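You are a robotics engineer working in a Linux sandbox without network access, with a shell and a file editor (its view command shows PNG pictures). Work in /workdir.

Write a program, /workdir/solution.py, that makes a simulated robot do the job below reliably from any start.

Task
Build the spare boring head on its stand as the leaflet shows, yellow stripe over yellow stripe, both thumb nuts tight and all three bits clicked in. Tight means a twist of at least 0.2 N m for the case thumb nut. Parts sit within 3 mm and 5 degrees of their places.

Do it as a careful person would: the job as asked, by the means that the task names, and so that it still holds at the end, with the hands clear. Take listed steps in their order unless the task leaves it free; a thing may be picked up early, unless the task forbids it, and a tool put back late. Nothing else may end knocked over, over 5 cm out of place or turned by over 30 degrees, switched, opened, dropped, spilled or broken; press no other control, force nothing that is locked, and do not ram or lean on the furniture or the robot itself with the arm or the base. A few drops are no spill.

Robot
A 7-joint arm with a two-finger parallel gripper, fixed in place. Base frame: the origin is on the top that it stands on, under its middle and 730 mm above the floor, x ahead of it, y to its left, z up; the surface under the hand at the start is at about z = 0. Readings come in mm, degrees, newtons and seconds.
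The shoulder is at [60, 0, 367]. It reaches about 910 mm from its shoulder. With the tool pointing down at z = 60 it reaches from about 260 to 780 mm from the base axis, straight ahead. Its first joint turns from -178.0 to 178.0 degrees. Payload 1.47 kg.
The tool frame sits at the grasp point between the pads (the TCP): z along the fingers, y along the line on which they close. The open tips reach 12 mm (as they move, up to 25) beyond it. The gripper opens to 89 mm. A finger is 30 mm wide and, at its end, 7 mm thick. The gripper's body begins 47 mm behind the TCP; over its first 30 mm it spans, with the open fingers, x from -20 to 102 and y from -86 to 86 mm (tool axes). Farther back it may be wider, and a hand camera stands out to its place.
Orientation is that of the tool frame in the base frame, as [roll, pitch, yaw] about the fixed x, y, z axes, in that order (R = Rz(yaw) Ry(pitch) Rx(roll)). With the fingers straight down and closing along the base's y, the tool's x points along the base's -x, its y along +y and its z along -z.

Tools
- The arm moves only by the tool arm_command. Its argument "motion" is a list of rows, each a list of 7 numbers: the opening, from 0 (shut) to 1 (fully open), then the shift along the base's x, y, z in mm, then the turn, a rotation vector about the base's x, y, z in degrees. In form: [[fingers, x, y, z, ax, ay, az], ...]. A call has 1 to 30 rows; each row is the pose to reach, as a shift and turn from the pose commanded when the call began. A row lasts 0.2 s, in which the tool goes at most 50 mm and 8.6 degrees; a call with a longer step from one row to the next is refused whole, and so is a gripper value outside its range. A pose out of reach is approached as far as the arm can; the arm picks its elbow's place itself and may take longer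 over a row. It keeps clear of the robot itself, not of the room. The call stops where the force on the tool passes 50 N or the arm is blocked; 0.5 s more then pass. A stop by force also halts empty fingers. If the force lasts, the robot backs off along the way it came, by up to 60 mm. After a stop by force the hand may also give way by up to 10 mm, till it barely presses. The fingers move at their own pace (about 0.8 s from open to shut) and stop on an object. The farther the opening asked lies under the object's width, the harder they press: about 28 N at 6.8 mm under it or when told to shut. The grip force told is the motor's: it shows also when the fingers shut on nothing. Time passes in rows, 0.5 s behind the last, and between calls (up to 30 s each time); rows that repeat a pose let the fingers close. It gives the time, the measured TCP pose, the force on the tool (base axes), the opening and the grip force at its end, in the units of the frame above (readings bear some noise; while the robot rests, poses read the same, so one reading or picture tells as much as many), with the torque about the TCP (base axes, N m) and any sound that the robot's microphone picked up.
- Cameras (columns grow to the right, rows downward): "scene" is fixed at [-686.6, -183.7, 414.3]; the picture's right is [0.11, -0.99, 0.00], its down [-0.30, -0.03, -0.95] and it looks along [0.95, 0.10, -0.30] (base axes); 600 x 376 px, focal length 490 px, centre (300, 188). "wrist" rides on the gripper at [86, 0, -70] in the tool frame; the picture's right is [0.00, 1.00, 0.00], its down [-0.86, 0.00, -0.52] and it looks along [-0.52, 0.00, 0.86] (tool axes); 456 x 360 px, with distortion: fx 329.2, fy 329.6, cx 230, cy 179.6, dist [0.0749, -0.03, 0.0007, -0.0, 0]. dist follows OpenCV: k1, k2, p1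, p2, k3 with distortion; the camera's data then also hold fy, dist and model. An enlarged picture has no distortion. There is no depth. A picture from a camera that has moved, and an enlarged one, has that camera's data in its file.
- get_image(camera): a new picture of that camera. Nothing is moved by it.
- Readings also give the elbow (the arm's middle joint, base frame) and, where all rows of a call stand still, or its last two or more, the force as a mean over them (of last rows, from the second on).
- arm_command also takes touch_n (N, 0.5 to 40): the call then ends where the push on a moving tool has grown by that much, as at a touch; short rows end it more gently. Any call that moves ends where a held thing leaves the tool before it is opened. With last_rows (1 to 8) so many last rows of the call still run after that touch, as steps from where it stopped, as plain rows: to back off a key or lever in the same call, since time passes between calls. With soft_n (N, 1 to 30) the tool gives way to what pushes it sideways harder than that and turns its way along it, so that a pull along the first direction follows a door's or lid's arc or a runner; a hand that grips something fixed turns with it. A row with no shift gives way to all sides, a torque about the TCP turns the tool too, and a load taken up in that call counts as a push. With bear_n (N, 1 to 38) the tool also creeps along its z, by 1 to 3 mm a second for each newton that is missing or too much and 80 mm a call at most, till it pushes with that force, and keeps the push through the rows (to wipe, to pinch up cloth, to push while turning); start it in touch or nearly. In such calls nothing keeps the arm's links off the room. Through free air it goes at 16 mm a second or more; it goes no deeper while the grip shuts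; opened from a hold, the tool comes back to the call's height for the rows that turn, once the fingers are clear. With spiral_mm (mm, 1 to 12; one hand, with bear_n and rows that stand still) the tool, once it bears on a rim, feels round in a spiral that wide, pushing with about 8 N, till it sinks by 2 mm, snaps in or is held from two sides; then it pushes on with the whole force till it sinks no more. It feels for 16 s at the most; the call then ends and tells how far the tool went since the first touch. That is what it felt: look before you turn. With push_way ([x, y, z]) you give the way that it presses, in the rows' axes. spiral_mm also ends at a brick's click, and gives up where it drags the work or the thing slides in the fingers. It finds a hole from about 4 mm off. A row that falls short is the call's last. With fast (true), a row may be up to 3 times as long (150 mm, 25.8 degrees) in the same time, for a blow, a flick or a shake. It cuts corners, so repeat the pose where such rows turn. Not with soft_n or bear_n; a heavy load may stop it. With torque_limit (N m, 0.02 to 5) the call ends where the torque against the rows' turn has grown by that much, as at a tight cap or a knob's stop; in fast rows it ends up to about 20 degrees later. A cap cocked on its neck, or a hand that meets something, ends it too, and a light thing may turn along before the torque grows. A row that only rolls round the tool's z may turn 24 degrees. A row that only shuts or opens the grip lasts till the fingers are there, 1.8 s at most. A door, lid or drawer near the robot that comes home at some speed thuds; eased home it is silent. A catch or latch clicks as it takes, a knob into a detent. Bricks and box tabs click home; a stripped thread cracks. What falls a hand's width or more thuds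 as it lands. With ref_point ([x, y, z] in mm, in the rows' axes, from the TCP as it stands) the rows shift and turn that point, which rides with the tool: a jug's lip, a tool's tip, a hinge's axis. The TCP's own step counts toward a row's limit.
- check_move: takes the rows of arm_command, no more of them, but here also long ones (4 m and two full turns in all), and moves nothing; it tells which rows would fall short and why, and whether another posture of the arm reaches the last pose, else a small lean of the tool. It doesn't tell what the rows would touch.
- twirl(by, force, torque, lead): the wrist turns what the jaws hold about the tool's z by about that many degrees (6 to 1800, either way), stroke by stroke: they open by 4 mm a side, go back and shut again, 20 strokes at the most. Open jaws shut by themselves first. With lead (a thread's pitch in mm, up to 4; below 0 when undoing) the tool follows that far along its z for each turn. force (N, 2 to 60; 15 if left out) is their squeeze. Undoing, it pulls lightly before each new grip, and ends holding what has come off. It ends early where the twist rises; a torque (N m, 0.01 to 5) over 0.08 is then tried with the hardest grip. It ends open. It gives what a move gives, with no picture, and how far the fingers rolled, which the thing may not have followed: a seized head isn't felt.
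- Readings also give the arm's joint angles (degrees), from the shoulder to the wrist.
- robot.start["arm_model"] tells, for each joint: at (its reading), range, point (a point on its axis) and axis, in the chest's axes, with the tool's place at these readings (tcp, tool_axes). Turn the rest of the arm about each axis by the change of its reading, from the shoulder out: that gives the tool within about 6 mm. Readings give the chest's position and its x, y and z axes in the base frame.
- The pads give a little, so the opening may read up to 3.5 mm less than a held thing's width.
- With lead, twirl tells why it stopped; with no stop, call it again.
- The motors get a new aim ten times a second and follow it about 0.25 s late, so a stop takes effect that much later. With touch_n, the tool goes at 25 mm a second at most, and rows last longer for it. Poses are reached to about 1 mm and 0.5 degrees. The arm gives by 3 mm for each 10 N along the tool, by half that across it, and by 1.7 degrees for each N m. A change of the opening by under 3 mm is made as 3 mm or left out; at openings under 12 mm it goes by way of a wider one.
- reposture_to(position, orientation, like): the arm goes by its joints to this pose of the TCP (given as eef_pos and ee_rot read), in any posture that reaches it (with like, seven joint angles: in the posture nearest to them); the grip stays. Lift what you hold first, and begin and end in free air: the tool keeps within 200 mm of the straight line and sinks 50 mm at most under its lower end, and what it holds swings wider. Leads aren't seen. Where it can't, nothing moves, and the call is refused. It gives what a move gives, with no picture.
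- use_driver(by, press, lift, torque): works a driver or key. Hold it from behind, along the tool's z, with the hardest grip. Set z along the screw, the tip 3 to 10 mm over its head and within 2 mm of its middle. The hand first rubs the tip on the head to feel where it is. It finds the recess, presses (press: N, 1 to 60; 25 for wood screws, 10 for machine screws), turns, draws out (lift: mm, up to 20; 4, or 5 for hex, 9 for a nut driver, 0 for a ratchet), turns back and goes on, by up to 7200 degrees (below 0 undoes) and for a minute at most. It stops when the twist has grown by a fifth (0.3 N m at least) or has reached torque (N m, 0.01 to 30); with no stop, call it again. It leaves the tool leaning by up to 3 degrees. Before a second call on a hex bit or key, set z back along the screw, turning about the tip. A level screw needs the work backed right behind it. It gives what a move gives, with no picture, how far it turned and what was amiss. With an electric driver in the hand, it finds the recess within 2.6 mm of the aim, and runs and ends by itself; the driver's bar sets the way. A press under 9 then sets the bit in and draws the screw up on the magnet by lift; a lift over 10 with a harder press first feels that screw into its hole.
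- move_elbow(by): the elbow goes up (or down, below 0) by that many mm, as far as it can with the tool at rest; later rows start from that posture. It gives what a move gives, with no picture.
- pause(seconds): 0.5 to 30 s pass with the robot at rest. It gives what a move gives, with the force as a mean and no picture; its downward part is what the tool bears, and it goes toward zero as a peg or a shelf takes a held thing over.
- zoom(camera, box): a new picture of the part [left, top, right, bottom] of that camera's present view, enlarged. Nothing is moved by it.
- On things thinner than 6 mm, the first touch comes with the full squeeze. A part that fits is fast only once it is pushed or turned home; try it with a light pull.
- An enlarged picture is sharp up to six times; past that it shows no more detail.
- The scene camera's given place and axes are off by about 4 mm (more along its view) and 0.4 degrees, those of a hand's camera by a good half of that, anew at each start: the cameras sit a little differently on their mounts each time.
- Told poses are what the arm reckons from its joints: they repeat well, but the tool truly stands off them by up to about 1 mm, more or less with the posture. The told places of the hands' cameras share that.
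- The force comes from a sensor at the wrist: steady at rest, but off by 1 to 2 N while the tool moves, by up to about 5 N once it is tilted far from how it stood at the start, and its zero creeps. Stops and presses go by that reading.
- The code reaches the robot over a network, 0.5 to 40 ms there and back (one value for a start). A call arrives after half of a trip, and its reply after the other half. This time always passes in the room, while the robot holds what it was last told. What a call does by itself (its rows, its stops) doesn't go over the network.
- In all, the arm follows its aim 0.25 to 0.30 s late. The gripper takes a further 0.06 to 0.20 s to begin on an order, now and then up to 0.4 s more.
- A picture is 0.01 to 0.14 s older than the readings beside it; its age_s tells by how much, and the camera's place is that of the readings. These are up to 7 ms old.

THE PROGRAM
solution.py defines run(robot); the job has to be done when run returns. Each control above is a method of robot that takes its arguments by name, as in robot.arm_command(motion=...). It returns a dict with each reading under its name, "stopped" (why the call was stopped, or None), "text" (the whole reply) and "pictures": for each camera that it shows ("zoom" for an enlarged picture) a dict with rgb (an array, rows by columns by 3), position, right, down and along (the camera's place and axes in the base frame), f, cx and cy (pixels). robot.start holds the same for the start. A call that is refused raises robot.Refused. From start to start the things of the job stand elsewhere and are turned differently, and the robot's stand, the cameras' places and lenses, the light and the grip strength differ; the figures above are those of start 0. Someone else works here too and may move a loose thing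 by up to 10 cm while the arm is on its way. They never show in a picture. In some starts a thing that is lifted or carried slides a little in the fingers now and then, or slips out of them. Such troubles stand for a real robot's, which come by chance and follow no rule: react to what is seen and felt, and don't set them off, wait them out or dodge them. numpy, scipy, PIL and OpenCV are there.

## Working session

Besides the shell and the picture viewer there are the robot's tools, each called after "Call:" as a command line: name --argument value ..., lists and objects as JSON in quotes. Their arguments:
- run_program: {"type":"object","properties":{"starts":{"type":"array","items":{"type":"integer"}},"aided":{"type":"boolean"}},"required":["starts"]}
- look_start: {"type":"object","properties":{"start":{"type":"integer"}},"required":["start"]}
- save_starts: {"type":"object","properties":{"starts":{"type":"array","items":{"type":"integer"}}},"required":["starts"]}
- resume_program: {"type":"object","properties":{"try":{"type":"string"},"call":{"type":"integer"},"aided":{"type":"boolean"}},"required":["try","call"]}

Start 0 reads:
time_s: 0.0
eef_pos: [402.4, 228.6, 363.9]
ee_rot: [-180.0, 0.0, 180.0]
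ft_force: [0.0, 0.0, 0.0]
moment: [0.0, 0.0, 0.0]
grip_width: 88.8
grip_force: 0.1
joint angles: [48.0, -12.7, -13.1, 123.9, -3.1, 68.5, -143.6]
elbow: [59.2, -19.0, 663.8]
chest position: [0.0, -0.1, 366.8]
chest axes: [[1.0, 0.0, 0.0], [0.0, 1.0, 0.0], [0.0, 0.0, 1.0]]
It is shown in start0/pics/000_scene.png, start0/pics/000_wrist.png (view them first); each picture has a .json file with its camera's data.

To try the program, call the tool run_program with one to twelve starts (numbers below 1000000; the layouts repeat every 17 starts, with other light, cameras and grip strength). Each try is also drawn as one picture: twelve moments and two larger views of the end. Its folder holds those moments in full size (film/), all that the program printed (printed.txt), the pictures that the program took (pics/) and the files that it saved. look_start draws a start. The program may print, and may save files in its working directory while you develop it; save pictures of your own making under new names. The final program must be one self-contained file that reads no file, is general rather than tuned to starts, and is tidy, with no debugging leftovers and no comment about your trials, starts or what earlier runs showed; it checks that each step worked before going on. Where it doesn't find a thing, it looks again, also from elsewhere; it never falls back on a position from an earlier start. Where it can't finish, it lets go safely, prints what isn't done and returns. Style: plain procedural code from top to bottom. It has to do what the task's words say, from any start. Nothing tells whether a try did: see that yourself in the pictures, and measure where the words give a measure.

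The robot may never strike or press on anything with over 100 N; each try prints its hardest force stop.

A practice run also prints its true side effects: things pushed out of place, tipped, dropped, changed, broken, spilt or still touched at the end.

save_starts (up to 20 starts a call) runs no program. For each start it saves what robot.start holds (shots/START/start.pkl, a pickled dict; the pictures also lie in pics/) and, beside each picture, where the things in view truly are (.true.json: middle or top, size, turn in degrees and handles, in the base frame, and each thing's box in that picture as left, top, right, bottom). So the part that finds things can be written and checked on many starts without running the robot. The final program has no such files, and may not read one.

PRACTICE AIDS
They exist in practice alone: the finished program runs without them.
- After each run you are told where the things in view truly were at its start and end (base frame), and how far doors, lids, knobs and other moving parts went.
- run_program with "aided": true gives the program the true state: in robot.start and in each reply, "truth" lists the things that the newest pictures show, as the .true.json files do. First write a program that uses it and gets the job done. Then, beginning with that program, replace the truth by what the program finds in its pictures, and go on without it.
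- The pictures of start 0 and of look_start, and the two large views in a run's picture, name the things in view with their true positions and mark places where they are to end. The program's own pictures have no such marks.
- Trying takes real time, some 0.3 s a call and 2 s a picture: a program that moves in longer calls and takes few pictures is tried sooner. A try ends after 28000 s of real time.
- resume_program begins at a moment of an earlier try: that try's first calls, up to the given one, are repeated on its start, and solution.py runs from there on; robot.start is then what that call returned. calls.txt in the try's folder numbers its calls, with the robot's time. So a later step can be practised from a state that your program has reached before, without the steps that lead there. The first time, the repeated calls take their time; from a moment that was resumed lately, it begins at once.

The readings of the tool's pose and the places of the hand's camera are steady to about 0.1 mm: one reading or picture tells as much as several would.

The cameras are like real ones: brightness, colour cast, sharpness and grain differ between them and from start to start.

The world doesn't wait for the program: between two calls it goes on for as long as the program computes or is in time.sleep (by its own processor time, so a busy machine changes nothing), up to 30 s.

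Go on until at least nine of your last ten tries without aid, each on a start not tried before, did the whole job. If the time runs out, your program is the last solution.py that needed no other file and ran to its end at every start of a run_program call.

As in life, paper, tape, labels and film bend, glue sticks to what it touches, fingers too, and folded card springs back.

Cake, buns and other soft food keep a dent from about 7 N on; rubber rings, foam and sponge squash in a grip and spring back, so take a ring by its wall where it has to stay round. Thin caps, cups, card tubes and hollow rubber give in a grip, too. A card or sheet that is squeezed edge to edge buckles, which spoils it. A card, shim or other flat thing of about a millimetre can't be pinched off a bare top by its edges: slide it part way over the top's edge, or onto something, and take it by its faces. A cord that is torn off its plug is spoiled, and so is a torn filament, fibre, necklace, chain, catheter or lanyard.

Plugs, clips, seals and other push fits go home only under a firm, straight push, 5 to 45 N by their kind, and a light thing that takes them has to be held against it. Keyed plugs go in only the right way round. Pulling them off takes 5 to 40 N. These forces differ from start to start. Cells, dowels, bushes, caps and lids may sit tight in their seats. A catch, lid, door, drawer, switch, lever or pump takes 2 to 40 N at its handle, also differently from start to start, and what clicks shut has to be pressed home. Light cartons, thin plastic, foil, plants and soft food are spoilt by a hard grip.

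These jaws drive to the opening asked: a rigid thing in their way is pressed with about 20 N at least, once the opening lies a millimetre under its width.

```bash
cd /workdir; ls -laR . | head -50; cat start0/pics/*.json; nproc; free -g; python3 -c "import cv2, scipy, numpy; print(cv2.__version__, scipy.__version__, numpy.__version__)"
```

```text
.:
total 16
drwxr-xr-x  4 agent agent 4096 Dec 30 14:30 .
drwxr-xr-x 22 root  root  4096 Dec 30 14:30 ..
drwxr-xr-x  2 agent agent 4096 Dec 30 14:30 pics
drwxr-xr-x  3 agent agent 4096 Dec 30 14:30 start0

./pics:
total 8
drwxr-xr-x 2 agent agent 4096 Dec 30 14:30 .
drwxr-xr-x 4 agent agent 4096 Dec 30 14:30 ..

./start0:
total 12
drwxr-xr-x 3 agent agent 4096 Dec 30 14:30 .
drwxr-xr-x 4 agent agent 4096 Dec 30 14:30 ..
drwxr-xr-x 2 agent agent 4096 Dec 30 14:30 pics

./start0/pics:
total 520
drwxr-xr-x 2 agent agent   4096 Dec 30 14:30 .
drwxr-xr-x 3 agent agent   4096 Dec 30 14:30 ..
-rw-r--r-- 1 agent agent    195 Jan  1  1970 000_scene.json
-rw-r--r-- 1 agent agent 301589 Jan  1  1970 000_scene.png
-rw-r--r-- 1 agent agent    265 Jan  1  1970 000_wrist.json
-rw-r--r-- 1 agent agent 209011 Jan  1  1970 000_wrist.png
{"position": [-686.6, -183.7, 414.3], "right": [0.108, -0.9942, 0.0], "down": [-0.3011, -0.0327, -0.953], "along": [0.9475, 0.1029, -0.3029], "f": 489.5, "cx": 300.0, "cy": 188.0, "age_s": 0.052}{"position": [316.7, 228.9, 434.4], "right": [-0.0004, 1.0, -0.001], "down": [0.856, 0.0009, 0.5171], "along": [0.5171, -0.0006, -0.856], "f": 329.2, "cx": 230.0, "cy": 179.6, "fy": 329.6, "dist": [0.0749, -0.03, 0.0007, -0.0, 0], "model": "radial", "age_s": 0.054}2
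               total        used        free      shared  buff/cache   available
Mem:               3           0           3           0           0           3
Swap:              0           0           0
4.12.0 1.16.1 2.3.5
```

View /workdir/start0/pics/000_scene.png

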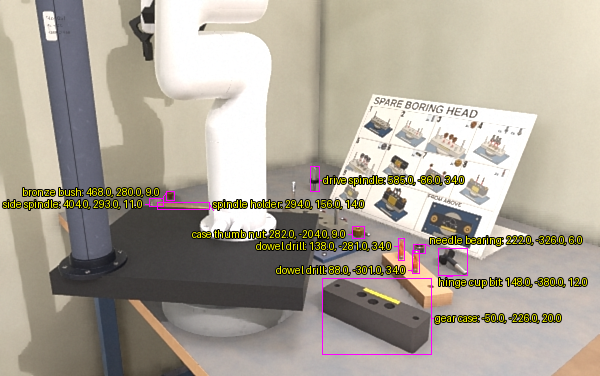

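View /workdir/start0/pics/000_wrist.png

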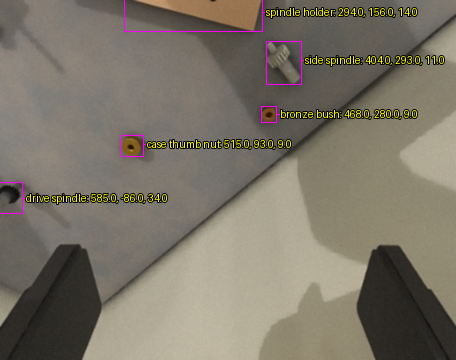

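Call:
save_starts --starts '[0,1,2,3,4,5,6,7,8,9,10,11,12,13,14,15,16]'

```text
shots/0: start.pkl, pics/000_scene.true.json, pics/000_wrist.true.json
shots/1: start.pkl, pics/000_scene.true.json, pics/000_wrist.true.json
shots/2: start.pkl, pics/000_scene.true.json, pics/000_wrist.true.json
shots/3: start.pkl, pics/000_scene.true.json, pics/000_wrist.true.json
shots/4: start.pkl, pics/000_scene.true.json, pics/000_wrist.true.json
shots/5: start.pkl, pics/000_scene.true.json, pics/000_wrist.true.json
shots/6: start.pkl, pics/000_scene.true.json, pics/000_wrist.true.json
shots/7: start.pkl, pics/000_scene.true.json, pics/000_wrist.true.json
shots/8: start.pkl, pics/000_scene.true.json, pics/000_wrist.true.json
shots/9: start.pkl, pics/000_scene.true.json, pics/000_wrist.true.json
shots/10: start.pkl, pics/000_scene.true.json, pics/000_wrist.true.json
shots/11: start.pkl, pics/000_scene.true.json, pics/000_wrist.true.json
shots/12: start.pkl, pics/000_scene.true.json, pics/000_wrist.true.json
shots/13: start.pkl, pics/000_scene.true.json, pics/000_wrist.true.json
shots/14: start.pkl, pics/000_scene.true.json, pics/000_wrist.true.json
shots/15: start.pkl, pics/000_scene.true.json, pics/000_wrist.true.json
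shots/16: start.pkl, pics/000_scene.true.json, pics/000_wrist.true.json
```

Call:
look_start --start 1

```text
time_s: 0.0
eef_pos: [467.1, -219.6, 358.6]
ee_rot: [180.0, 0.1, 180.0]
ft_force: [0.0, 0.0, 0.0]
moment: [0.0, 0.0, 0.0]
grip_width: 88.7
grip_force: 0.1
joint angles: [-30.9, -2.5, 2.5, 114.5, 0.1, 67.9, 151.5]
elbow: [94.9, -18.0, 662.0]
chest position: [0.1, -0.1, 366.9]
chest axes: [[1.0, 0.0004, 0.0], [-0.0004, 1.0, 0.0], [0.0, 0.0, 1.0]]
pictures: runs/002_start1/pics/000_scene.png, runs/002_start1/pics/000_wrist.png
```

```bash
cd /workdir; ls -R shots/0 runs; cat shots/0/pics/000_scene.true.json; echo; cat shots/0/pics/000_wrist.true.json; python3 -c "
import pickle
d=pickle.load(open('shots/0/start.pkl','rb'))
for k,v in d.items():
    if k=='pictures':
        for c,p in v.items(): print(c,{a:(b.shape if a=='rgb' else b) for a,b in p.items()})
    else: print(k,repr(v))
"
```

```text
runs:
002_start1

runs/002_start1:
pics

runs/002_start1/pics:
000_scene.json
000_scene.png
000_wrist.json
000_wrist.png

shots/0:
pics
start.pkl

shots/0/pics:
000_scene.json
000_scene.png
000_scene.true.json
000_wrist.json
000_wrist.png
000_wrist.true.json
{"time_s": 0.0, "things": [{"name": "bronze bush", "centre": [468.0, 280.0, 9.0], "size": [19.0, 19.0, 18.0], "yaw": 143.0, "tilt": 0, "foot_top_z": [0.0, 18.0], "box": [166, 191, 174, 200]}, {"name": "side spindle", "centre": [404.0, 293.0, 11.0], "size": [24.0, 24.0, 59.0], "yaw": 126.0, "tilt": 97, "foot_top_z": [-9.0, 31.0], "box": [149, 198, 163, 206]}, {"name": "drive spindle", "centre": [585.0, -86.0, 34.0], "size": [24.0, 24.0, 68.0], "yaw": 40.0, "tilt": 0, "foot_top_z": [0.0, 68.0], "box": [310, 166, 319, 191]}, {"name": "needle bearing", "centre": [222.0, -326.0, 6.0], "size": [21.0, 21.0, 12.0], "yaw":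 -20.0, "tilt": 0, "foot_top_z": [0.0, 12.0], "box": [413, 244, 425, 253]}, {"name": "gear case", "centre": [-50.0, -226.0, 20.0], "size": [160.0, 48.0, 40.0], "yaw": 55.0, "tilt": 0, "foot_top_z": [0.0, 40.0], "box": [322, 278, 431, 354]}, {"name": "case thumb nut", "centre": [282.0, -204.0, 9.0], "size": [26.0, 26.0, 18.0], "yaw": 119.0, "tilt": 0, "foot_top_z": [0.0, 18.0], "box": [352, 226, 364, 238]}, {"name": "case thumb nut", "centre": [515.0, 93.0, 9.0], "size": [26.0, 26.0, 18.0], "yaw": -140.0, "tilt": 0, "foot_top_z": [0.0, 18.0]}, {"name": "dowel drill", "centre": [138.0, -281.0, 34.0], "size": [10.0, 10.0, 58.0], "yaw": 112.0, "tilt": 0, "foot_top_z": [5.0, 63.0], "box": [398, 238, 404, 260]}, {"name": "hinge cup bit", "centre": [148.0, -380.0, 12.0], "size": [35.0, 35.0, 58.0], "yaw": -149.0, "tilt": 75, "foot_top_z": [-13.0, 37.0], "box": [438, 248, 467, 275]}, {"name": "dowel drill", "centre": [88.0, -301.0, 34.0], "size": [10.0, 10.0, 58.0], "yaw": 112.0, "tilt": 0, "foot_top_z": [5.0, 63.0], "box": [412, 250, 419, 273]}, {"name": "spindle holder", "centre": [294.0, 156.0, 14.0], "size": [225.0, 100.0, 28.0], "yaw": -103.0, "tilt": 0, "foot_top_z": [0.0, 28.0], "box": [157, 202, 209, 209]}]}
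{"time_s": 0.0, "things": [{"name": "bronze bush", "centre": [468.0, 280.0, 9.0], "size": [19.0, 19.0, 18.0], "yaw": 143.0, "tilt": 0, "foot_top_z": [0.0, 18.0], "box": [261, 106, 276, 122]}, {"name": "side spindle", "centre": [404.0, 293.0, 11.0], "size": [24.0, 24.0, 59.0], "yaw": 126.0, "tilt": 97, "foot_top_z": [-9.0, 31.0], "box": [266, 41, 301, 84]}, {"name": "drive spindle", "centre": [585.0, -86.0, 34.0], "size": [24.0, 24.0, 68.0], "yaw": 40.0, "tilt": 0, "foot_top_z": [0.0, 68.0], "box": [-3, 182, 22, 213]}, {"name": "needle bearing", "centre": [222.0, -326.0, 6.0], "size": [21.0, 21.0, 12.0], "yaw": -20.0, "tilt": 0, "foot_top_z": [0.0, 12.0]}, {"name": "gear case", "centre": [-50.0, -226.0, 20.0], "size": [160.0, 48.0, 40.0], "yaw": 55.0, "tilt": 0, "foot_top_z": [0.0, 40.0]}, {"name": "case thumb nut", "centre": [282.0, -204.0, 9.0], "size": [26.0, 26.0, 18.0], "yaw": 119.0, "tilt": 0, "foot_top_z": [0.0, 18.0]}, {"name": "case thumb nut", "centre": [515.0, 93.0, 9.0], "size": [26.0, 26.0, 18.0], "yaw": -140.0, "tilt": 0, "foot_top_z": [0.0, 18.0], "box": [121, 135, 143, 156]}, {"name": "dowel drill", "centre": [138.0, -281.0, 34.0], "size": [10.0, 10.0, 58.0], "yaw": 112.0, "tilt": 0, "foot_top_z": [5.0, 63.0]}, {"name": "hinge cup bit", "centre": [148.0, -380.0, 12.0], "size": [35.0, 35.0, 58.0], "yaw": -149.0, "tilt": 75, "foot_top_z": [-13.0, 37.0]}, {"name": "dowel drill", "centre": [88.0, -301.0, 34.0], "size": [10.0, 10.0, 58.0], "yaw": 112.0, "tilt": 0, "foot_top_z": [5.0, 63.0]}, {"name": "spindle holder", "centre": [294.0, 156.0, 14.0], "size": [225.0, 100.0, 28.0], "yaw": -103.0, "tilt": 0, "foot_top_z": [0.0, 28.0], "box": [124, -3, 262, 31]}]}stopped None
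text 'time_s: 0.0\neef_pos: [402.4, 228.6, 363.9]\nee_rot: [-180.0, 0.0, 180.0]\nft_force: [0.0, 0.0, 0.0]\nmoment: [0.0, 0.0, 0.0]\ngrip_width: 88.8\ngrip_force: 0.1\njoint angles: [48.0, -12.7, -13.1, 123.9, -3.1, 68.5, -143.6]\nelbow: [59.2, -19.0, 663.8]\nchest position: [0.0, -0.1, 366.8]\nchest axes: [[1.0, 0.0, 0.0], [0.0, 1.0, 0.0], [0.0, 0.0, 1.0]]'
time_s 0.0
eef_pos [402.4, 228.6, 363.9]
ee_rot [-180.0, 0.0, 180.0]
ft_force [0.0, 0.0, 0.0]
moment [0.0, 0.0, 0.0]
grip_width 88.8
grip_force 0.1
joint angles [48.0, -12.7, -13.1, 123.9, -3.1, 68.5, -143.6]
elbow [59.2, -19.0, 663.8]
chest position [0.0, -0.1, 366.8]
chest axes [[1.0, 0.0, 0.0], [0.0, 1.0, 0.0], [0.0, 0.0, 1.0]]
scene {'position': array([-686.6, -183.7,  414.3]), 'right': array([ 0.108 , -0.9942,  0.    ]), 'down': array([-0.3011, -0.0327, -0.953 ]), 'along': array([ 0.9475,  0.1029, -0.3029]), 'f': 489.5, 'cx': 300.0, 'cy': 188.0, 'age_s': 0.052, 'rgb': (376, 600, 3)}
wrist {'position': array([316.7, 228.9, 434.4]), 'right': array([-4.e-04,  1.e+00, -1.e-03]), 'down': array([0.856 , 0.0009, 0.5171]), 'along': array([ 5.171e-01, -6.000e-04, -8.560e-01]), 'f': 329.2, 'cx': 230.0, 'cy': 179.6, 'fy': 329.6, 'dist': array([ 0.0749, -0.03  ,  0.0007, -0.    ,  0.    ]), 'model': 'radial', 'age_s': 0.054, 'rgb': (360, 456, 3)}
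arm_model {'at': [48.05, -12.69, -13.12, 123.88, -3.07, 68.53, -143.64], 'range': [[-175.0, 175.0], [-116.0, 118.0], [-175.0, 175.0], [-3.0, 181.0], [-175.0, 175.0], [-95.0, 178.0], [-175.0, 175.0]], 'point': [[60.0, 0.0, 0.0], [60.0, 0.0, 0.0], [17.0, -47.9, 285.9], [59.2, -18.7, 297.1], [341.1, 183.7, 243.7], [341.1, 183.7, 243.7], [402.3, 228.7, 146.6]], 'axis': [[0.0, 0.0, 1.0], [-0.7437, 0.6685, 0.0], [-0.1468, -0.1634, 0.9756], [-0.5762, 0.8158, 0.0499], [0.7494, 0.5516, -0.3663], [-0.5928, 0.8053, 0.0001], [-0.0003, -0.0001, -1.0]], 'slides': [False, False, False, False, False, False, False], 'tcp': [402.3, 228.7, -3.2], 'tool_axes': [[-1.0, 0.0, 0.0003], [0.0, 1.0, -0.0001], [-0.0003, -0.0001, -1.0]]}
```

View /workdir/runs/002_start1/pics/000_scene.png

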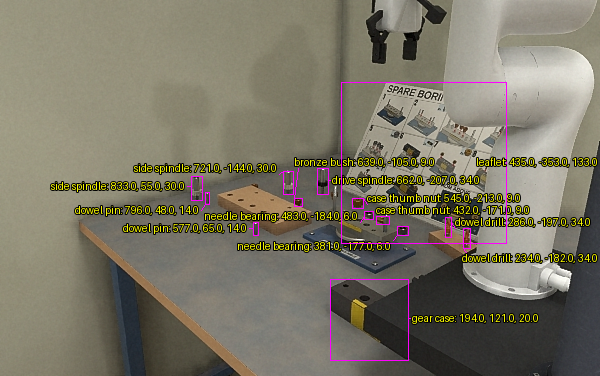

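View /workdir/runs/002_start1/pics/000_wrist.png

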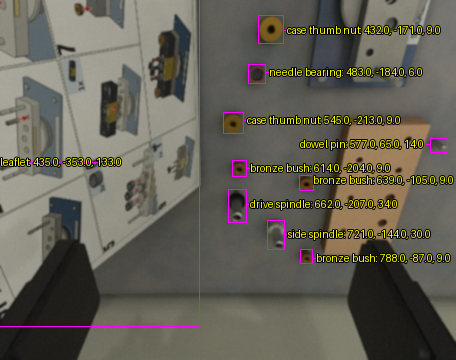

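```bash
cd /workdir; python3 -c "
import json,pickle
for s in range(17):
    d=pickle.load(open(f'shots/{s}/start.pkl','rb'))
    print('==',s,d['eef_pos'],d['joint angles'],d['pictures']['scene']['position'])
    t=json.load(open(f'shots/{s}/pics/000_scene.true.json'))
    for th in t['things']:
        print('   ',th['name'],th['centre'],th['size'],th['yaw'],th['tilt'],{k:v for k,v in th.items() if k not in ('name','centre','size','yaw','tilt','box','foot_top_z')})
"
python3 -c "
from PIL import Image
for j,(a,b) in enumerate([(0,6),(6,12),(12,17)]):
    im=Image.new('RGB',(2112,376*3))
    for i,s in enumerate(range(a,b)):
        im.paste(Image.open(f'/workdir/shots/{s}/pics/000_scene.png'),((i%2)*1056,(i//2)*376))
        im.paste(Image.open(f'/workdir/shots/{s}/pics/000_wrist.png'),((i%2)*1056+600,(i//2)*376))
    im.save(f'/workdir/pics/ov{j}.png')
"
```

```text
== 0 [402.4, 228.6, 363.9] [48.0, -12.7, -13.1, 123.9, -3.1, 68.5, -143.6] [-686.6 -183.7  414.3]
    bronze bush [468.0, 280.0, 9.0] [19.0, 19.0, 18.0] 143.0 0 {}
    side spindle [404.0, 293.0, 11.0] [24.0, 24.0, 59.0] 126.0 97 {}
    drive spindle [585.0, -86.0, 34.0] [24.0, 24.0, 68.0] 40.0 0 {}
    needle bearing [222.0, -326.0, 6.0] [21.0, 21.0, 12.0] -20.0 0 {}
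    gear case [-50.0, -226.0, 20.0] [160.0, 48.0, 40.0] 55.0 0 {}
    case thumb nut [282.0, -204.0, 9.0] [26.0, 26.0, 18.0] 119.0 0 {}
    case thumb nut [515.0, 93.0, 9.0] [26.0, 26.0, 18.0] -140.0 0 {}
    dowel drill [138.0, -281.0, 34.0] [10.0, 10.0, 58.0] 112.0 0 {}
    hinge cup bit [148.0, -380.0, 12.0] [35.0, 35.0, 58.0] -149.0 75 {}
    dowel drill [88.0, -301.0, 34.0] [10.0, 10.0, 58.0] 112.0 0 {}
    spindle holder [294.0, 156.0, 14.0] [225.0, 100.0, 28.0] -103.0 0 {}
== 1 [467.1, -219.6, 358.6] [-30.9, -2.5, 2.5, 114.5, 0.1, 67.9, 151.5] [-226.3  643.7  466. ]
    bronze bush [788.0, -87.0, 9.0] [19.0, 19.0, 18.0] -139.0 0 {}
    side spindle [721.0, -144.0, 30.0] [24.0, 24.0, 59.0] -113.0 0 {}
    needle bearing [483.0, -184.0, 6.0] [21.0, 21.0, 12.0] 66.0 0 {}
    bronze bush [639.0, -105.0, 9.0] [19.0, 19.0, 18.0] 41.0 0 {}
    drive spindle [662.0, -207.0, 34.0] [24.0, 24.0, 68.0] -164.0 0 {}
    needle bearing [381.0, -177.0, 6.0] [21.0, 21.0, 12.0] -33.0 0 {}
    bronze bush [614.0, -204.0, 9.0] [19.0, 19.0, 18.0] 52.0 0 {}
    side spindle [833.0, 55.0, 30.0] [24.0, 24.0, 59.0] 172.0 0 {}
    dowel pin [577.0, 65.0, 14.0] [8.0, 8.0, 28.0] -4.0 0 {}
    dowel pin [796.0, 48.0, 14.0] [8.0, 8.0, 28.0] 161.0 0 {}
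    gear case [194.0, 121.0, 20.0] [160.0, 48.0, 40.0] 178.0 0 {}
    case thumb nut [432.0, -171.0, 9.0] [26.0, 26.0, 18.0] -135.0 0 {}
    case thumb nut [545.0, -213.0, 9.0] [26.0, 26.0, 18.0] -27.0 0 {}
    dowel drill [286.0, -197.0, 34.0] [10.0, 10.0, 58.0] 73.0 0 {}
    dowel drill [234.0, -182.0, 34.0] [10.0, 10.0, 58.0] 73.0 0 {}
    leaflet [435.0, -353.0, 133.0] [420.0, 193.0, 265.0] 178.0 0 {}
== 2 [415.3, 203.7, 333.0] [59.3, -13.1, -27.6, 128.1, -6.7, 63.7, -144.7] [-390.4  651.7  362.8]
    bronze bush [837.0, 181.0, 9.0] [19.0, 19.0, 18.0] 68.0 0 {}
    side spindle [471.0, 75.0, 30.0] [24.0, 24.0, 59.0] -169.0 0 {}
    needle bearing [365.0, 46.0, 6.0] [21.0, 21.0, 12.0] -42.0 0 {}
    bronze bush [602.0, 285.0, 9.0] [19.0, 19.0, 18.0] 49.0 0 {}
    drive spindle [685.0, 72.0, 34.0] [24.0, 24.0, 68.0] -57.0 0 {}
    bronze bush [512.0, 128.0, 9.0] [19.0, 19.0, 18.0] 84.0 0 {}
    side spindle [612.0, 323.0, 30.0] [24.0, 24.0, 59.0] 179.0 0 {}
    dowel pin [709.0, 34.0, 14.0] [8.0, 8.0, 28.0] -32.0 0 {}
    dowel pin [377.0, 94.0, 24.0] [8.0, 8.0, 28.0] -167.0 0 {}
    gear case [190.0, 306.0, 20.0] [160.0, 48.0, 40.0] 150.0 0 {}
    case thumb nut [745.0, 303.0, 9.0] [26.0, 26.0, 18.0] -126.0 0 {}
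    case thumb nut [832.0, 224.0, 9.0] [26.0, 26.0, 18.0] -84.0 0 {}
    hinge cup bit [27.0, 237.0, 12.0] [35.0, 35.0, 58.0] -160.0 75 {}
    spindle holder [655.0, 187.0, 14.0] [225.0, 100.0, 28.0] -180.0 0 {}
    bit holder [171.0, 125.0, 11.0] [160.0, 50.0, 22.0] 178.0 0 {}
    leaflet [403.0, -156.0, 133.0] [420.0, 193.0, 265.0] -173.0 0 {}
== 3 [359.5, -291.8, 394.1] [-39.9, -11.8, -3.9, 118.3, -0.8, 73.4, 136.5] [245.4 239.8 873. ]
    bronze bush [251.0, -463.0, 9.0] [19.0, 19.0, 18.0] -126.0 0 {}
    side spindle [259.0, -535.0, 30.0] [24.0, 24.0, 59.0] 162.0 0 {}
    needle bearing [137.0, -383.0, 6.0] [21.0, 21.0, 12.0] -148.0 0 {}
    bronze bush [370.0, -376.0, 9.0] [19.0, 19.0, 18.0] 157.0 180 {}
    drive spindle [412.0, -663.0, 34.0] [24.0, 24.0, 68.0] -149.0 0 {}
    needle bearing [12.0, -305.0, 6.0] [21.0, 21.0, 12.0] -161.0 0 {}
    bronze bush [336.0, -528.0, 9.0] [19.0, 19.0, 18.0] 70.0 0 {}
    side spindle [587.0, -588.0, 30.0] [24.0, 24.0, 59.0] -65.0 0 {}
    dowel pin [297.0, -429.0, 14.0] [8.0, 8.0, 28.0] -134.0 0 {}
    gear case [207.0, -51.0, 20.0] [160.0, 48.0, 40.0] 145.0 0 {}
    case thumb nut [261.0, -651.0, 9.0] [26.0, 26.0, 18.0] 2.0 0 {}
    case thumb nut [531.0, -636.0, 9.0] [26.0, 26.0, 18.0] 95.0 0 {}
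    dowel drill [85.0, -237.0, 34.0] [10.0, 10.0, 58.0] 46.0 0 {}
    hinge cup bit [204.0, -164.0, 12.0] [35.0, 35.0, 58.0] 132.0 75 {}
    dowel drill [46.0, -199.0, 34.0] [10.0, 10.0, 58.0] 46.0 0 {}
    spindle holder [454.0, -472.0, 14.0] [225.0, 100.0, 28.0] 135.0 0 {}
== 4 [521.6, 2.1, 361.9] [100.3, -48.8, -74.5, 110.7, -46.6, 87.4, -144.1] [-585.2 -527.3  385.9]
    bronze bush [518.0, 4.0, 9.0] [19.0, 19.0, 18.0] 127.0 0 {}
    side spindle [475.0, 201.0, 30.0] [24.0, 24.0, 59.0] 54.0 0 {}
    needle bearing [213.0, -339.0, 6.0] [21.0, 21.0, 12.0] -151.0 0 {}
    bronze bush [447.0, -82.0, 9.0] [19.0, 19.0, 18.0] -150.0 0 {}
    needle bearing [6.0, -206.0, 6.0] [21.0, 21.0, 12.0] -116.0 0 {}
    bronze bush [303.0, -170.0, 9.0] [19.0, 19.0, 18.0] -101.0 0 {}
    side spindle [457.0, -13.0, 30.0] [24.0, 24.0, 59.0] -62.0 0 {}
    needle bearing [79.0, -413.0, 6.0] [21.0, 21.0, 12.0] -160.0 0 {}
    gear case [-147.0, -267.0, 20.0] [160.0, 48.0, 40.0] -48.0 0 {}
    case thumb nut [299.0, -209.0, 9.0] [26.0, 26.0, 18.0] 172.0 0 {}
    dowel drill [71.0, -288.0, 34.0] [10.0, 10.0, 58.0] 123.0 0 {}
    hinge cup bit [168.0, -301.0, 12.0] [35.0, 35.0, 58.0] 51.0 75 {}
    dowel drill [25.0, -317.0, 34.0] [10.0, 10.0, 58.0] 123.0 0 {}
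    spindle holder [366.0, 65.0, 14.0] [225.0, 100.0, 28.0] -135.0 0 {}
    leaflet [453.0, -310.0, 133.0] [420.0, 193.0, 265.0] -135.0 0 {}
== 5 [458.5, -63.4, 300.1] [-97.1, -53.1, 70.7, 129.0, 50.0, 80.1, 131.0] [ -41.4   67.6 1106.7]
    bronze bush [285.0, -180.0, 9.0] [19.0, 19.0, 18.0] -20.0 90 {}
    side spindle [411.0, 57.0, 30.0] [24.0, 24.0, 59.0] 81.0 0 {}
    needle bearing [51.0, -570.0, 6.0] [21.0, 21.0, 12.0] -65.0 0 {}
    bronze bush [341.0, 164.0, 9.0] [19.0, 19.0, 18.0] 72.0 0 {}
    drive spindle [303.0, -174.0, 34.0] [24.0, 24.0, 68.0] -28.0 0 {}
    needle bearing [-136.0, -477.0, 6.0] [21.0, 21.0, 12.0] -83.0 0 {}
    side spindle [429.0, -59.0, 30.0] [24.0, 24.0, 59.0] -89.0 0 {}
    needle bearing [-122.0, -418.0, 6.0] [21.0, 21.0, 12.0] -46.0 0 {}
    dowel pin [420.0, -99.0, 14.0] [8.0, 8.0, 28.0] -158.0 0 {}
    gear case [-129.0, -297.0, 20.0] [160.0, 48.0, 40.0] -135.0 0 {}
    case thumb nut [120.0, -392.0, 9.0] [26.0, 26.0, 18.0] -88.0 0 {}
    case thumb nut [360.0, -142.0, 9.0] [26.0, 26.0, 18.0] 61.0 0 {}
    dowel drill [56.0, -349.0, 34.0] [10.0, 10.0, 58.0] 139.0 0 {}
    hinge cup bit [48.0, -477.0, 12.0] [35.0, 35.0, 58.0] 167.0 75 {}
    dowel drill [21.0, -389.0, 34.0] [10.0, 10.0, 58.0] 139.0 0 {}
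    spindle holder [293.0, -11.0, 14.0] [225.0, 100.0, 28.0] -136.0 0 {}
== 6 [210.6, -311.9, 367.1] [-70.9, -25.5, 5.7, 134.7, 2.6, 70.7, 113.4] [274.4 747.8 503.8]
    bronze bush [692.0, -271.0, 9.0] [19.0, 19.0, 18.0] -167.0 180 {}
    side spindle [403.0, -287.0, 30.0] [24.0, 24.0, 59.0] 168.0 0 {}
    needle bearing [196.0, -113.0, 6.0] [21.0, 21.0, 12.0] 57.0 0 {}
    bronze bush [339.0, -176.0, 9.0] [19.0, 19.0, 18.0] -22.0 0 {}
    drive spindle [527.0, -282.0, 34.0] [24.0, 24.0, 68.0] 10.0 0 {}
    needle bearing [207.0, 173.0, 6.0] [21.0, 21.0, 12.0] -19.0 0 {}
    bronze bush [465.0, -242.0, 9.0] [19.0, 19.0, 18.0] -63.0 0 {}
    side spindle [595.0, -239.0, 30.0] [24.0, 24.0, 59.0] -124.0 0 {}
    needle bearing [228.0, 235.0, 6.0] [21.0, 21.0, 12.0] -155.0 0 {}
    dowel pin [325.0, -218.0, 14.0] [8.0, 8.0, 28.0] 120.0 0 {}
    dowel pin [501.0, -393.0, 14.0] [8.0, 8.0, 28.0] 159.0 0 {}
    gear case [403.0, 132.0, 20.0] [160.0, 48.0, 40.0] 96.0 0 {}
    case thumb nut [469.0, -314.0, 9.0] [26.0, 26.0, 18.0] 7.0 0 {}
    case thumb nut [718.0, -285.0, 9.0] [26.0, 26.0, 18.0] 7.0 0 {}
    dowel drill [234.0, -26.0, 34.0] [10.0, 10.0, 58.0] 45.0 0 {}
    hinge cup bit [280.0, 43.0, 12.0] [35.0, 35.0, 58.0] -94.0 75 {}
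== 7 [461.1, -34.4, 290.4] [73.5, -34.9, -69.8, 132.0, -35.9, 66.3, -156.0] [ 152.5 -861.6  431.4]
    bronze bush [326.0, 124.0, 9.0] [19.0, 19.0, 18.0] 148.0 0 {}
    side spindle [350.0, 285.0, 30.0] [24.0, 24.0, 59.0] -48.0 0 {}
    needle bearing [358.0, -321.0, 6.0] [21.0, 21.0, 12.0] 10.0 0 {}
    drive spindle [399.0, -48.0, 34.0] [24.0, 24.0, 68.0] 11.0 0 {}
    needle bearing [372.0, -146.0, 6.0] [21.0, 21.0, 12.0] -11.0 0 {}
    side spindle [359.0, 11.0, 30.0] [24.0, 24.0, 59.0] -119.0 0 {}
    needle bearing [400.0, 2.0, 6.0] [21.0, 21.0, 12.0] 80.0 0 {}
    dowel pin [349.0, 183.0, 14.0] [8.0, 8.0, 28.0] 156.0 0 {}
    dowel pin [203.0, 121.0, 14.0] [8.0, 8.0, 28.0] -173.0 0 {}
    gear case [78.0, -229.0, 20.0] [160.0, 48.0, 40.0] -96.0 0 {}
    case thumb nut [327.0, 229.0, 9.0] [26.0, 26.0, 18.0] 125.0 0 {}
    dowel drill [282.0, -161.0, 34.0] [10.0, 10.0, 58.0] -175.0 0 {}
    hinge cup bit [160.0, -285.0, 12.0] [35.0, 35.0, 58.0] -113.0 75 {}
    dowel drill [286.0, -215.0, 34.0] [10.0, 10.0, 58.0] -175.0 0 {}
    leaflet [560.0, -25.0, 133.0] [420.0, 193.0, 265.0] -83.0 0 {}
    bit holder [286.0, -215.0, 11.0] [160.0, 50.0, 22.0] -85.0 0 {}
== 8 [453.4, 282.4, 317.1] [25.1, 3.4, 10.8, 114.7, -0.7, 62.0, -143.8] [ 278.   586.6 1312.7]
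    bronze bush [730.0, 340.0, 9.0] [19.0, 19.0, 18.0] -101.0 0 {}
    side spindle [573.0, 436.0, 30.0] [24.0, 24.0, 59.0] 50.0 0 {}
    needle bearing [573.0, 63.0, 6.0] [21.0, 21.0, 12.0] 74.0 0 {}
    bronze bush [692.0, 123.0, 9.0] [19.0, 19.0, 18.0] 78.0 0 {}
    drive spindle [542.0, 477.0, 34.0] [24.0, 24.0, 68.0] -102.0 0 {}
    needle bearing [422.0, -128.0, 6.0] [21.0, 21.0, 12.0] -17.0 0 {}
    bronze bush [605.0, 182.0, 9.0] [19.0, 19.0, 18.0] 126.0 0 {}
    side spindle [519.0, 320.0, 30.0] [24.0, 24.0, 59.0] 174.0 0 {}
    needle bearing [195.0, -100.0, 6.0] [21.0, 21.0, 12.0] -63.0 0 {}
    dowel pin [614.0, 77.0, 14.0] [8.0, 8.0, 28.0] -53.0 0 {}
    dowel pin [631.0, 434.0, 14.0] [8.0, 8.0, 28.0] -61.0 0 {}
    gear case [218.0, 136.0, 20.0] [160.0, 48.0, 40.0] -167.0 0 {}
    case thumb nut [674.0, 236.0, 9.0] [26.0, 26.0, 18.0] 97.0 0 {}
    case thumb nut [630.0, 137.0, 9.0] [26.0, 26.0, 18.0] 166.0 0 {}
    hinge cup bit [216.0, -25.0, 12.0] [35.0, 35.0, 58.0] -134.0 75 {}
    spindle holder [614.0, 313.0, 14.0] [225.0, 100.0, 28.0] -135.0 0 {}
== 9 [461.3, 35.6, 364.1] [88.9, -45.8, -63.5, 122.5, -40.2, 84.0, -140.5] [   9.    86.2 1128.2]
    bronze bush [530.0, 122.0, 9.0] [19.0, 19.0, 18.0] 86.0 0 {}
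    side spindle [349.0, -104.0, 28.0] [24.0, 24.0, 59.0] 34.0 24 {}
    needle bearing [234.0, -269.0, 6.0] [21.0, 21.0, 12.0] 23.0 0 {}
    bronze bush [408.0, 243.0, 9.0] [19.0, 19.0, 18.0] -160.0 0 {}
    drive spindle [415.0, -78.0, 34.0] [24.0, 24.0, 68.0] 27.0 0 {}
    bronze bush [207.0, 78.0, 10.0] [19.0, 19.0, 18.0] 123.0 90 {}
    side spindle [513.0, 11.0, 30.0] [24.0, 24.0, 59.0] 27.0 0 {}
    needle bearing [207.0, -326.0, 6.0] [21.0, 21.0, 12.0] -137.0 0 {}
    gear case [-26.0, -220.0, 20.0] [160.0, 48.0, 40.0] -125.0 0 {}
    case thumb nut [243.0, 143.0, 9.0] [26.0, 26.0, 18.0] -177.0 0 {}
    case thumb nut [420.0, 330.0, 9.0] [26.0, 26.0, 18.0] -168.0 0 {}
    hinge cup bit [-25.0, -409.0, 12.0] [35.0, 35.0, 58.0] -150.0 75 {}
    spindle holder [383.0, 83.0, 14.0] [225.0, 100.0, 28.0] -135.0 0 {}
== 10 [393.9, -49.5, 362.0] [70.7, -60.6, -53.5, 132.8, -44.6, 92.6, -145.5] [-723.5   86.8  579.9]
    bronze bush [561.0, -359.0, 9.0] [19.0, 19.0, 18.0] -27.0 0 {}
    side spindle [632.0, -385.0, 30.0] [24.0, 24.0, 59.0] 29.0 0 {}
    bronze bush [476.0, -317.0, 19.0] [19.0, 19.0, 18.0] 13.0 0 {}
    drive spindle [805.0, -118.0, 34.0] [24.0, 24.0, 68.0] 106.0 0 {}
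    needle bearing [35.0, -302.0, 6.0] [21.0, 21.0, 12.0] 33.0 0 {}
    bronze bush [633.0, -112.0, 9.0] [19.0, 19.0, 18.0] -25.0 0 {}
    side spindle [353.0, -376.0, 30.0] [24.0, 24.0, 59.0] -33.0 0 {}
    needle bearing [69.0, -396.0, 6.0] [21.0, 21.0, 12.0] -77.0 0 {}
    dowel pin [592.0, -358.0, 14.0] [8.0, 8.0, 28.0] -62.0 0 {}
    dowel pin [580.0, -324.0, 14.0] [8.0, 8.0, 28.0] -56.0 0 {}
    gear case [253.0, -59.0, 20.0] [160.0, 48.0, 40.0] -154.0 0 {}
    case thumb nut [659.0, -301.0, 9.0] [26.0, 26.0, 18.0] 3.0 0 {}
    case thumb nut [590.0, -66.0, 9.0] [26.0, 26.0, 18.0] 97.0 0 {}
    dowel drill [212.0, -336.0, 34.0] [10.0, 10.0, 58.0] 71.0 0 {}
    hinge cup bit [141.0, -178.0, 12.0] [35.0, 35.0, 58.0] 22.0 75 {}
    dowel drill [161.0, -319.0, 34.0] [10.0, 10.0, 58.0] 71.0 0 {}
== 11 [297.6, -288.0, 372.0] [-55.6, -20.0, 4.4, 129.5, 1.6, 70.5, 128.0] [-479.7 -173.6  330.2]
    bronze bush [615.0, -36.0, 9.0] [19.0, 19.0, 18.0] -2.0 180 {}
    side spindle [689.0, -342.0, 30.0] [24.0, 24.0, 59.0] 128.0 0 {}
    needle bearing [270.0, -335.0, 6.0] [21.0, 21.0, 12.0] -155.0 0 {}
    bronze bush [552.0, -284.0, 9.0] [19.0, 19.0, 18.0] -74.0 0 {}
    drive spindle [432.0, -407.0, 34.0] [24.0, 24.0, 68.0] -155.0 0 {}
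    needle bearing [383.0, -388.0, 6.0] [21.0, 21.0, 12.0] 7.0 0 {}
    bronze bush [554.0, -399.0, 9.0] [19.0, 19.0, 18.0] -153.0 0 {}
    side spindle [493.0, -377.0, 30.0] [24.0, 24.0, 59.0] 88.0 0 {}
    needle bearing [275.0, -395.0, 6.0] [21.0, 21.0, 12.0] -58.0 0 {}
    dowel pin [655.0, -407.0, 14.0] [8.0, 8.0, 28.0] -51.0 0 {}
    dowel pin [634.0, -353.0, 14.0] [8.0, 8.0, 28.0] 119.0 0 {}
    gear case [259.0, -84.0, 20.0] [160.0, 48.0, 40.0] -156.0 0 {}
    case thumb nut [511.0, -175.0, 9.0] [26.0, 26.0, 18.0] 19.0 0 {}
    case thumb nut [576.0, -350.0, 9.0] [26.0, 26.0, 18.0] 120.0 0 {}
    dowel drill [202.0, -323.0, 34.0] [10.0, 10.0, 58.0] 100.0 0 {}
    hinge cup bit [74.0, -204.0, 12.0] [35.0, 35.0, 58.0] -105.0 75 {}
== 12 [364.6, 131.3, 395.0] [66.7, -35.7, -33.2, 131.8, -18.9, 80.0, -137.6] [ 205.  -391.7  382. ]
    bronze bush [285.0, 733.0, 9.0] [19.0, 19.0, 18.0] -112.0 0 {}
    side spindle [377.0, 487.0, 30.0] [24.0, 24.0, 59.0] -59.0 0 {}
    needle bearing [172.0, 199.0, 6.0] [21.0, 21.0, 12.0] -24.0 0 {}
    drive spindle [373.0, 695.0, 34.0] [24.0, 24.0, 68.0] 84.0 0 {}
    needle bearing [193.0, 140.0, 6.0] [21.0, 21.0, 12.0] 67.0 0 {}
    bronze bush [163.0, 722.0, 9.0] [19.0, 19.0, 18.0] 175.0 90 {}
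    side spindle [105.0, 710.0, 30.0] [24.0, 24.0, 59.0] 87.0 0 {}
    needle bearing [373.0, 229.0, 6.0] [21.0, 21.0, 12.0] 131.0 0 {}
    case thumb nut [409.0, 434.0, 9.0] [26.0, 26.0, 18.0] -148.0 0 {}
    case thumb nut [210.0, 540.0, 9.0] [26.0, 26.0, 18.0] -172.0 0 {}
    dowel drill [292.0, 241.0, 34.0] [10.0, 10.0, 58.0] 176.0 0 {}
    hinge cup bit [402.0, 285.0, 12.0] [35.0, 35.0, 58.0] -78.0 75 {}
    dowel drill [288.0, 187.0, 34.0] [10.0, 10.0, 58.0] 176.0 0 {}
    bit holder [288.0, 187.0, 11.0] [160.0, 50.0, 22.0] -94.0 0 {}
    leaflet [565.0, 338.0, 133.0] [420.0, 193.0, 265.0] -85.0 0 {}
== 13 [363.3, 123.1, 395.5] [63.4, -36.2, -31.5, 132.6, -18.2, 79.9, -139.6] [ -67.8  517.5 1038.4]
    bronze bush [464.0, 565.0, 9.0] [19.0, 19.0, 18.0] -147.0 0 {}
    side spindle [306.0, 622.0, 30.0] [24.0, 24.0, 59.0] 155.0 0 {}
    needle bearing [184.0, 60.0, 6.0] [21.0, 21.0, 12.0] 121.0 0 {}
    bronze bush [307.0, 453.0, 9.0] [19.0, 19.0, 18.0] -61.0 0 {}
    drive spindle [31.0, 474.0, 34.0] [24.0, 24.0, 68.0] 90.0 0 {}
    needle bearing [143.0, 217.0, 6.0] [21.0, 21.0, 12.0] 1.0 0 {}
    bronze bush [109.0, 679.0, 9.0] [19.0, 19.0, 18.0] 127.0 71 {}
    side spindle [364.0, 505.0, 30.0] [24.0, 24.0, 59.0] -20.0 0 {}
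    needle bearing [394.0, 159.0, 6.0] [21.0, 21.0, 12.0] -127.0 0 {}
    dowel pin [349.0, 368.0, 14.0] [8.0, 8.0, 28.0] 2.0 0 {}
    gear case [393.0, -76.0, 20.0] [160.0, 48.0, 40.0] -24.0 0 {}
    case thumb nut [450.0, 588.0, 9.0] [26.0, 26.0, 18.0] 32.0 0 {}
    case thumb nut [341.0, 243.0, 9.0] [26.0, 26.0, 18.0] 30.0 0 {}
    dowel drill [289.0, 131.0, 34.0] [10.0, 10.0, 58.0] -178.0 0 {}
    hinge cup bit [380.0, 90.0, 12.0] [35.0, 35.0, 58.0] -32.0 75 {}
    dowel drill [291.0, 77.0, 34.0] [10.0, 10.0, 58.0] -178.0 0 {}
== 14 [351.0, 173.9, 308.9] [57.6, -27.0, -24.3, 143.5, -12.3, 62.0, -138.6] [  50.  -649.1  560.5]
    side spindle [260.0, 57.0, 30.0] [24.0, 24.0, 59.0] 73.0 0 {}
    needle bearing [-71.0, -470.0, 6.0] [21.0, 21.0, 12.0] -63.0 0 {}
    bronze bush [453.0, -119.0, 9.0] [19.0, 19.0, 18.0] -31.0 0 {}
    drive spindle [560.0, -30.0, 34.0] [24.0, 24.0, 68.0] 65.0 0 {}
    needle bearing [194.0, -393.0, 6.0] [21.0, 21.0, 12.0] -128.0 0 {}
    bronze bush [409.0, 205.0, 9.0] [19.0, 19.0, 18.0] 19.0 0 {}
    side spindle [344.0, -57.0, 30.0] [24.0, 24.0, 59.0] -107.0 0 {}
    needle bearing [4.0, -507.0, 6.0] [21.0, 21.0, 12.0] 47.0 0 {}
    dowel pin [388.0, 172.0, 14.0] [8.0, 8.0, 28.0] -98.0 0 {}
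    dowel pin [433.0, -73.0, 14.0] [8.0, 8.0, 28.0] 58.0 0 {}
    gear case [-93.0, -215.0, 20.0] [160.0, 48.0, 40.0] -170.0 0 {}
    case thumb nut [331.0, -121.0, 9.0] [26.0, 26.0, 18.0] -18.0 0 {}
    case thumb nut [272.0, -314.0, 9.0] [26.0, 26.0, 18.0] 81.0 0 {}
    dowel drill [115.0, -341.0, 34.0] [10.0, 10.0, 58.0] 130.0 0 {}
    hinge cup bit [-4.0, -323.0, 12.0] [35.0, 35.0, 58.0] 141.0 75 {}
    dowel drill [73.0, -375.0, 34.0] [10.0, 10.0, 58.0] 130.0 0 {}
== 15 [462.7, -13.2, 289.2] [74.8, -32.5, -69.0, 132.5, -33.7, 64.7, -154.8] [ 167.5  258.6 1058.2]
    bronze bush [349.0, 135.0, 9.0] [19.0, 19.0, 18.0] 103.0 0 {}
    side spindle [291.0, -115.0, 30.0] [24.0, 24.0, 59.0] -108.0 0 {}
    needle bearing [268.0, -169.0, 6.0] [21.0, 21.0, 12.0] 147.0 0 {}
    bronze bush [367.0, -59.0, 9.0] [19.0, 19.0, 18.0] -142.0 0 {}
    drive spindle [491.0, -82.0, 34.0] [24.0, 24.0, 68.0] -52.0 0 {}
    needle bearing [65.0, -356.0, 6.0] [21.0, 21.0, 12.0] 27.0 0 {}
    bronze bush [274.0, 95.0, 9.0] [19.0, 19.0, 18.0] 47.0 0 {}
    side spindle [359.0, 18.0, 43.0] [24.0, 24.0, 59.0] -151.0 0 {}
    needle bearing [63.0, -537.0, 6.0] [21.0, 21.0, 12.0] -107.0 0 {}
    dowel pin [458.0, -26.0, 14.0] [8.0, 8.0, 28.0] 124.0 0 {}
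    case thumb nut [378.0, -136.0, 9.0] [26.0, 26.0, 18.0] 37.0 0 {}
    case thumb nut [319.0, 213.0, 9.0] [26.0, 26.0, 18.0] 148.0 0 {}
    dowel drill [24.0, -403.0, 34.0] [10.0, 10.0, 58.0] 120.0 0 {}
    hinge cup bit [121.0, -387.0, 12.0] [35.0, 35.0, 58.0] 166.0 75 {}
    spindle holder [296.0, -6.0, 14.0] [225.0, 100.0, 28.0] -135.0 0 {}
    leaflet [413.0, -361.0, 133.0] [420.0, 193.0, 265.0] -135.0 0 {}
== 16 [378.8, 99.5, 368.6] [65.5, -37.3, -38.1, 135.4, -22.6, 76.7, -141.0] [ 124.9 -638.1  379.8]
    bronze bush [146.0, 553.0, 9.0] [19.0, 19.0, 18.0] 151.0 0 {}
    side spindle [370.0, 410.0, 30.0] [24.0, 24.0, 59.0] -97.0 0 {}
    needle bearing [368.0, 329.0, 6.0] [21.0, 21.0, 12.0] 114.0 0 {}
    bronze bush [348.0, 609.0, 9.0] [19.0, 19.0, 18.0] -16.0 0 {}
    drive spindle [311.0, 473.0, 34.0] [24.0, 24.0, 68.0] 30.0 0 {}
    needle bearing [363.0, 56.0, 6.0] [21.0, 21.0, 12.0] 43.0 0 {}
    side spindle [90.0, 583.0, 30.0] [24.0, 24.0, 59.0] -20.0 0 {}
    needle bearing [369.0, 169.0, 6.0] [21.0, 21.0, 12.0] 87.0 0 {}
    dowel pin [327.0, 356.0, 14.0] [8.0, 8.0, 28.0] -23.0 0 {}
    gear case [194.0, -59.0, 20.0] [160.0, 48.0, 40.0] 99.0 0 {}
    case thumb nut [316.0, 714.0, 9.0] [26.0, 26.0, 18.0] -71.0 0 {}
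    case thumb nut [303.0, 619.0, 9.0] [26.0, 26.0, 18.0] -63.0 0 {}
    dowel drill [300.0, 145.0, 34.0] [10.0, 10.0, 58.0] 178.0 0 {}
    hinge cup bit [290.0, -47.0, 12.0] [35.0, 35.0, 58.0] 47.0 75 {}
    dowel drill [298.0, 91.0, 34.0] [10.0, 10.0, 58.0] 178.0 0 {}
    leaflet [523.0, 239.0, 133.0] [420.0, 193.0, 265.0] -83.0 0 {}
```

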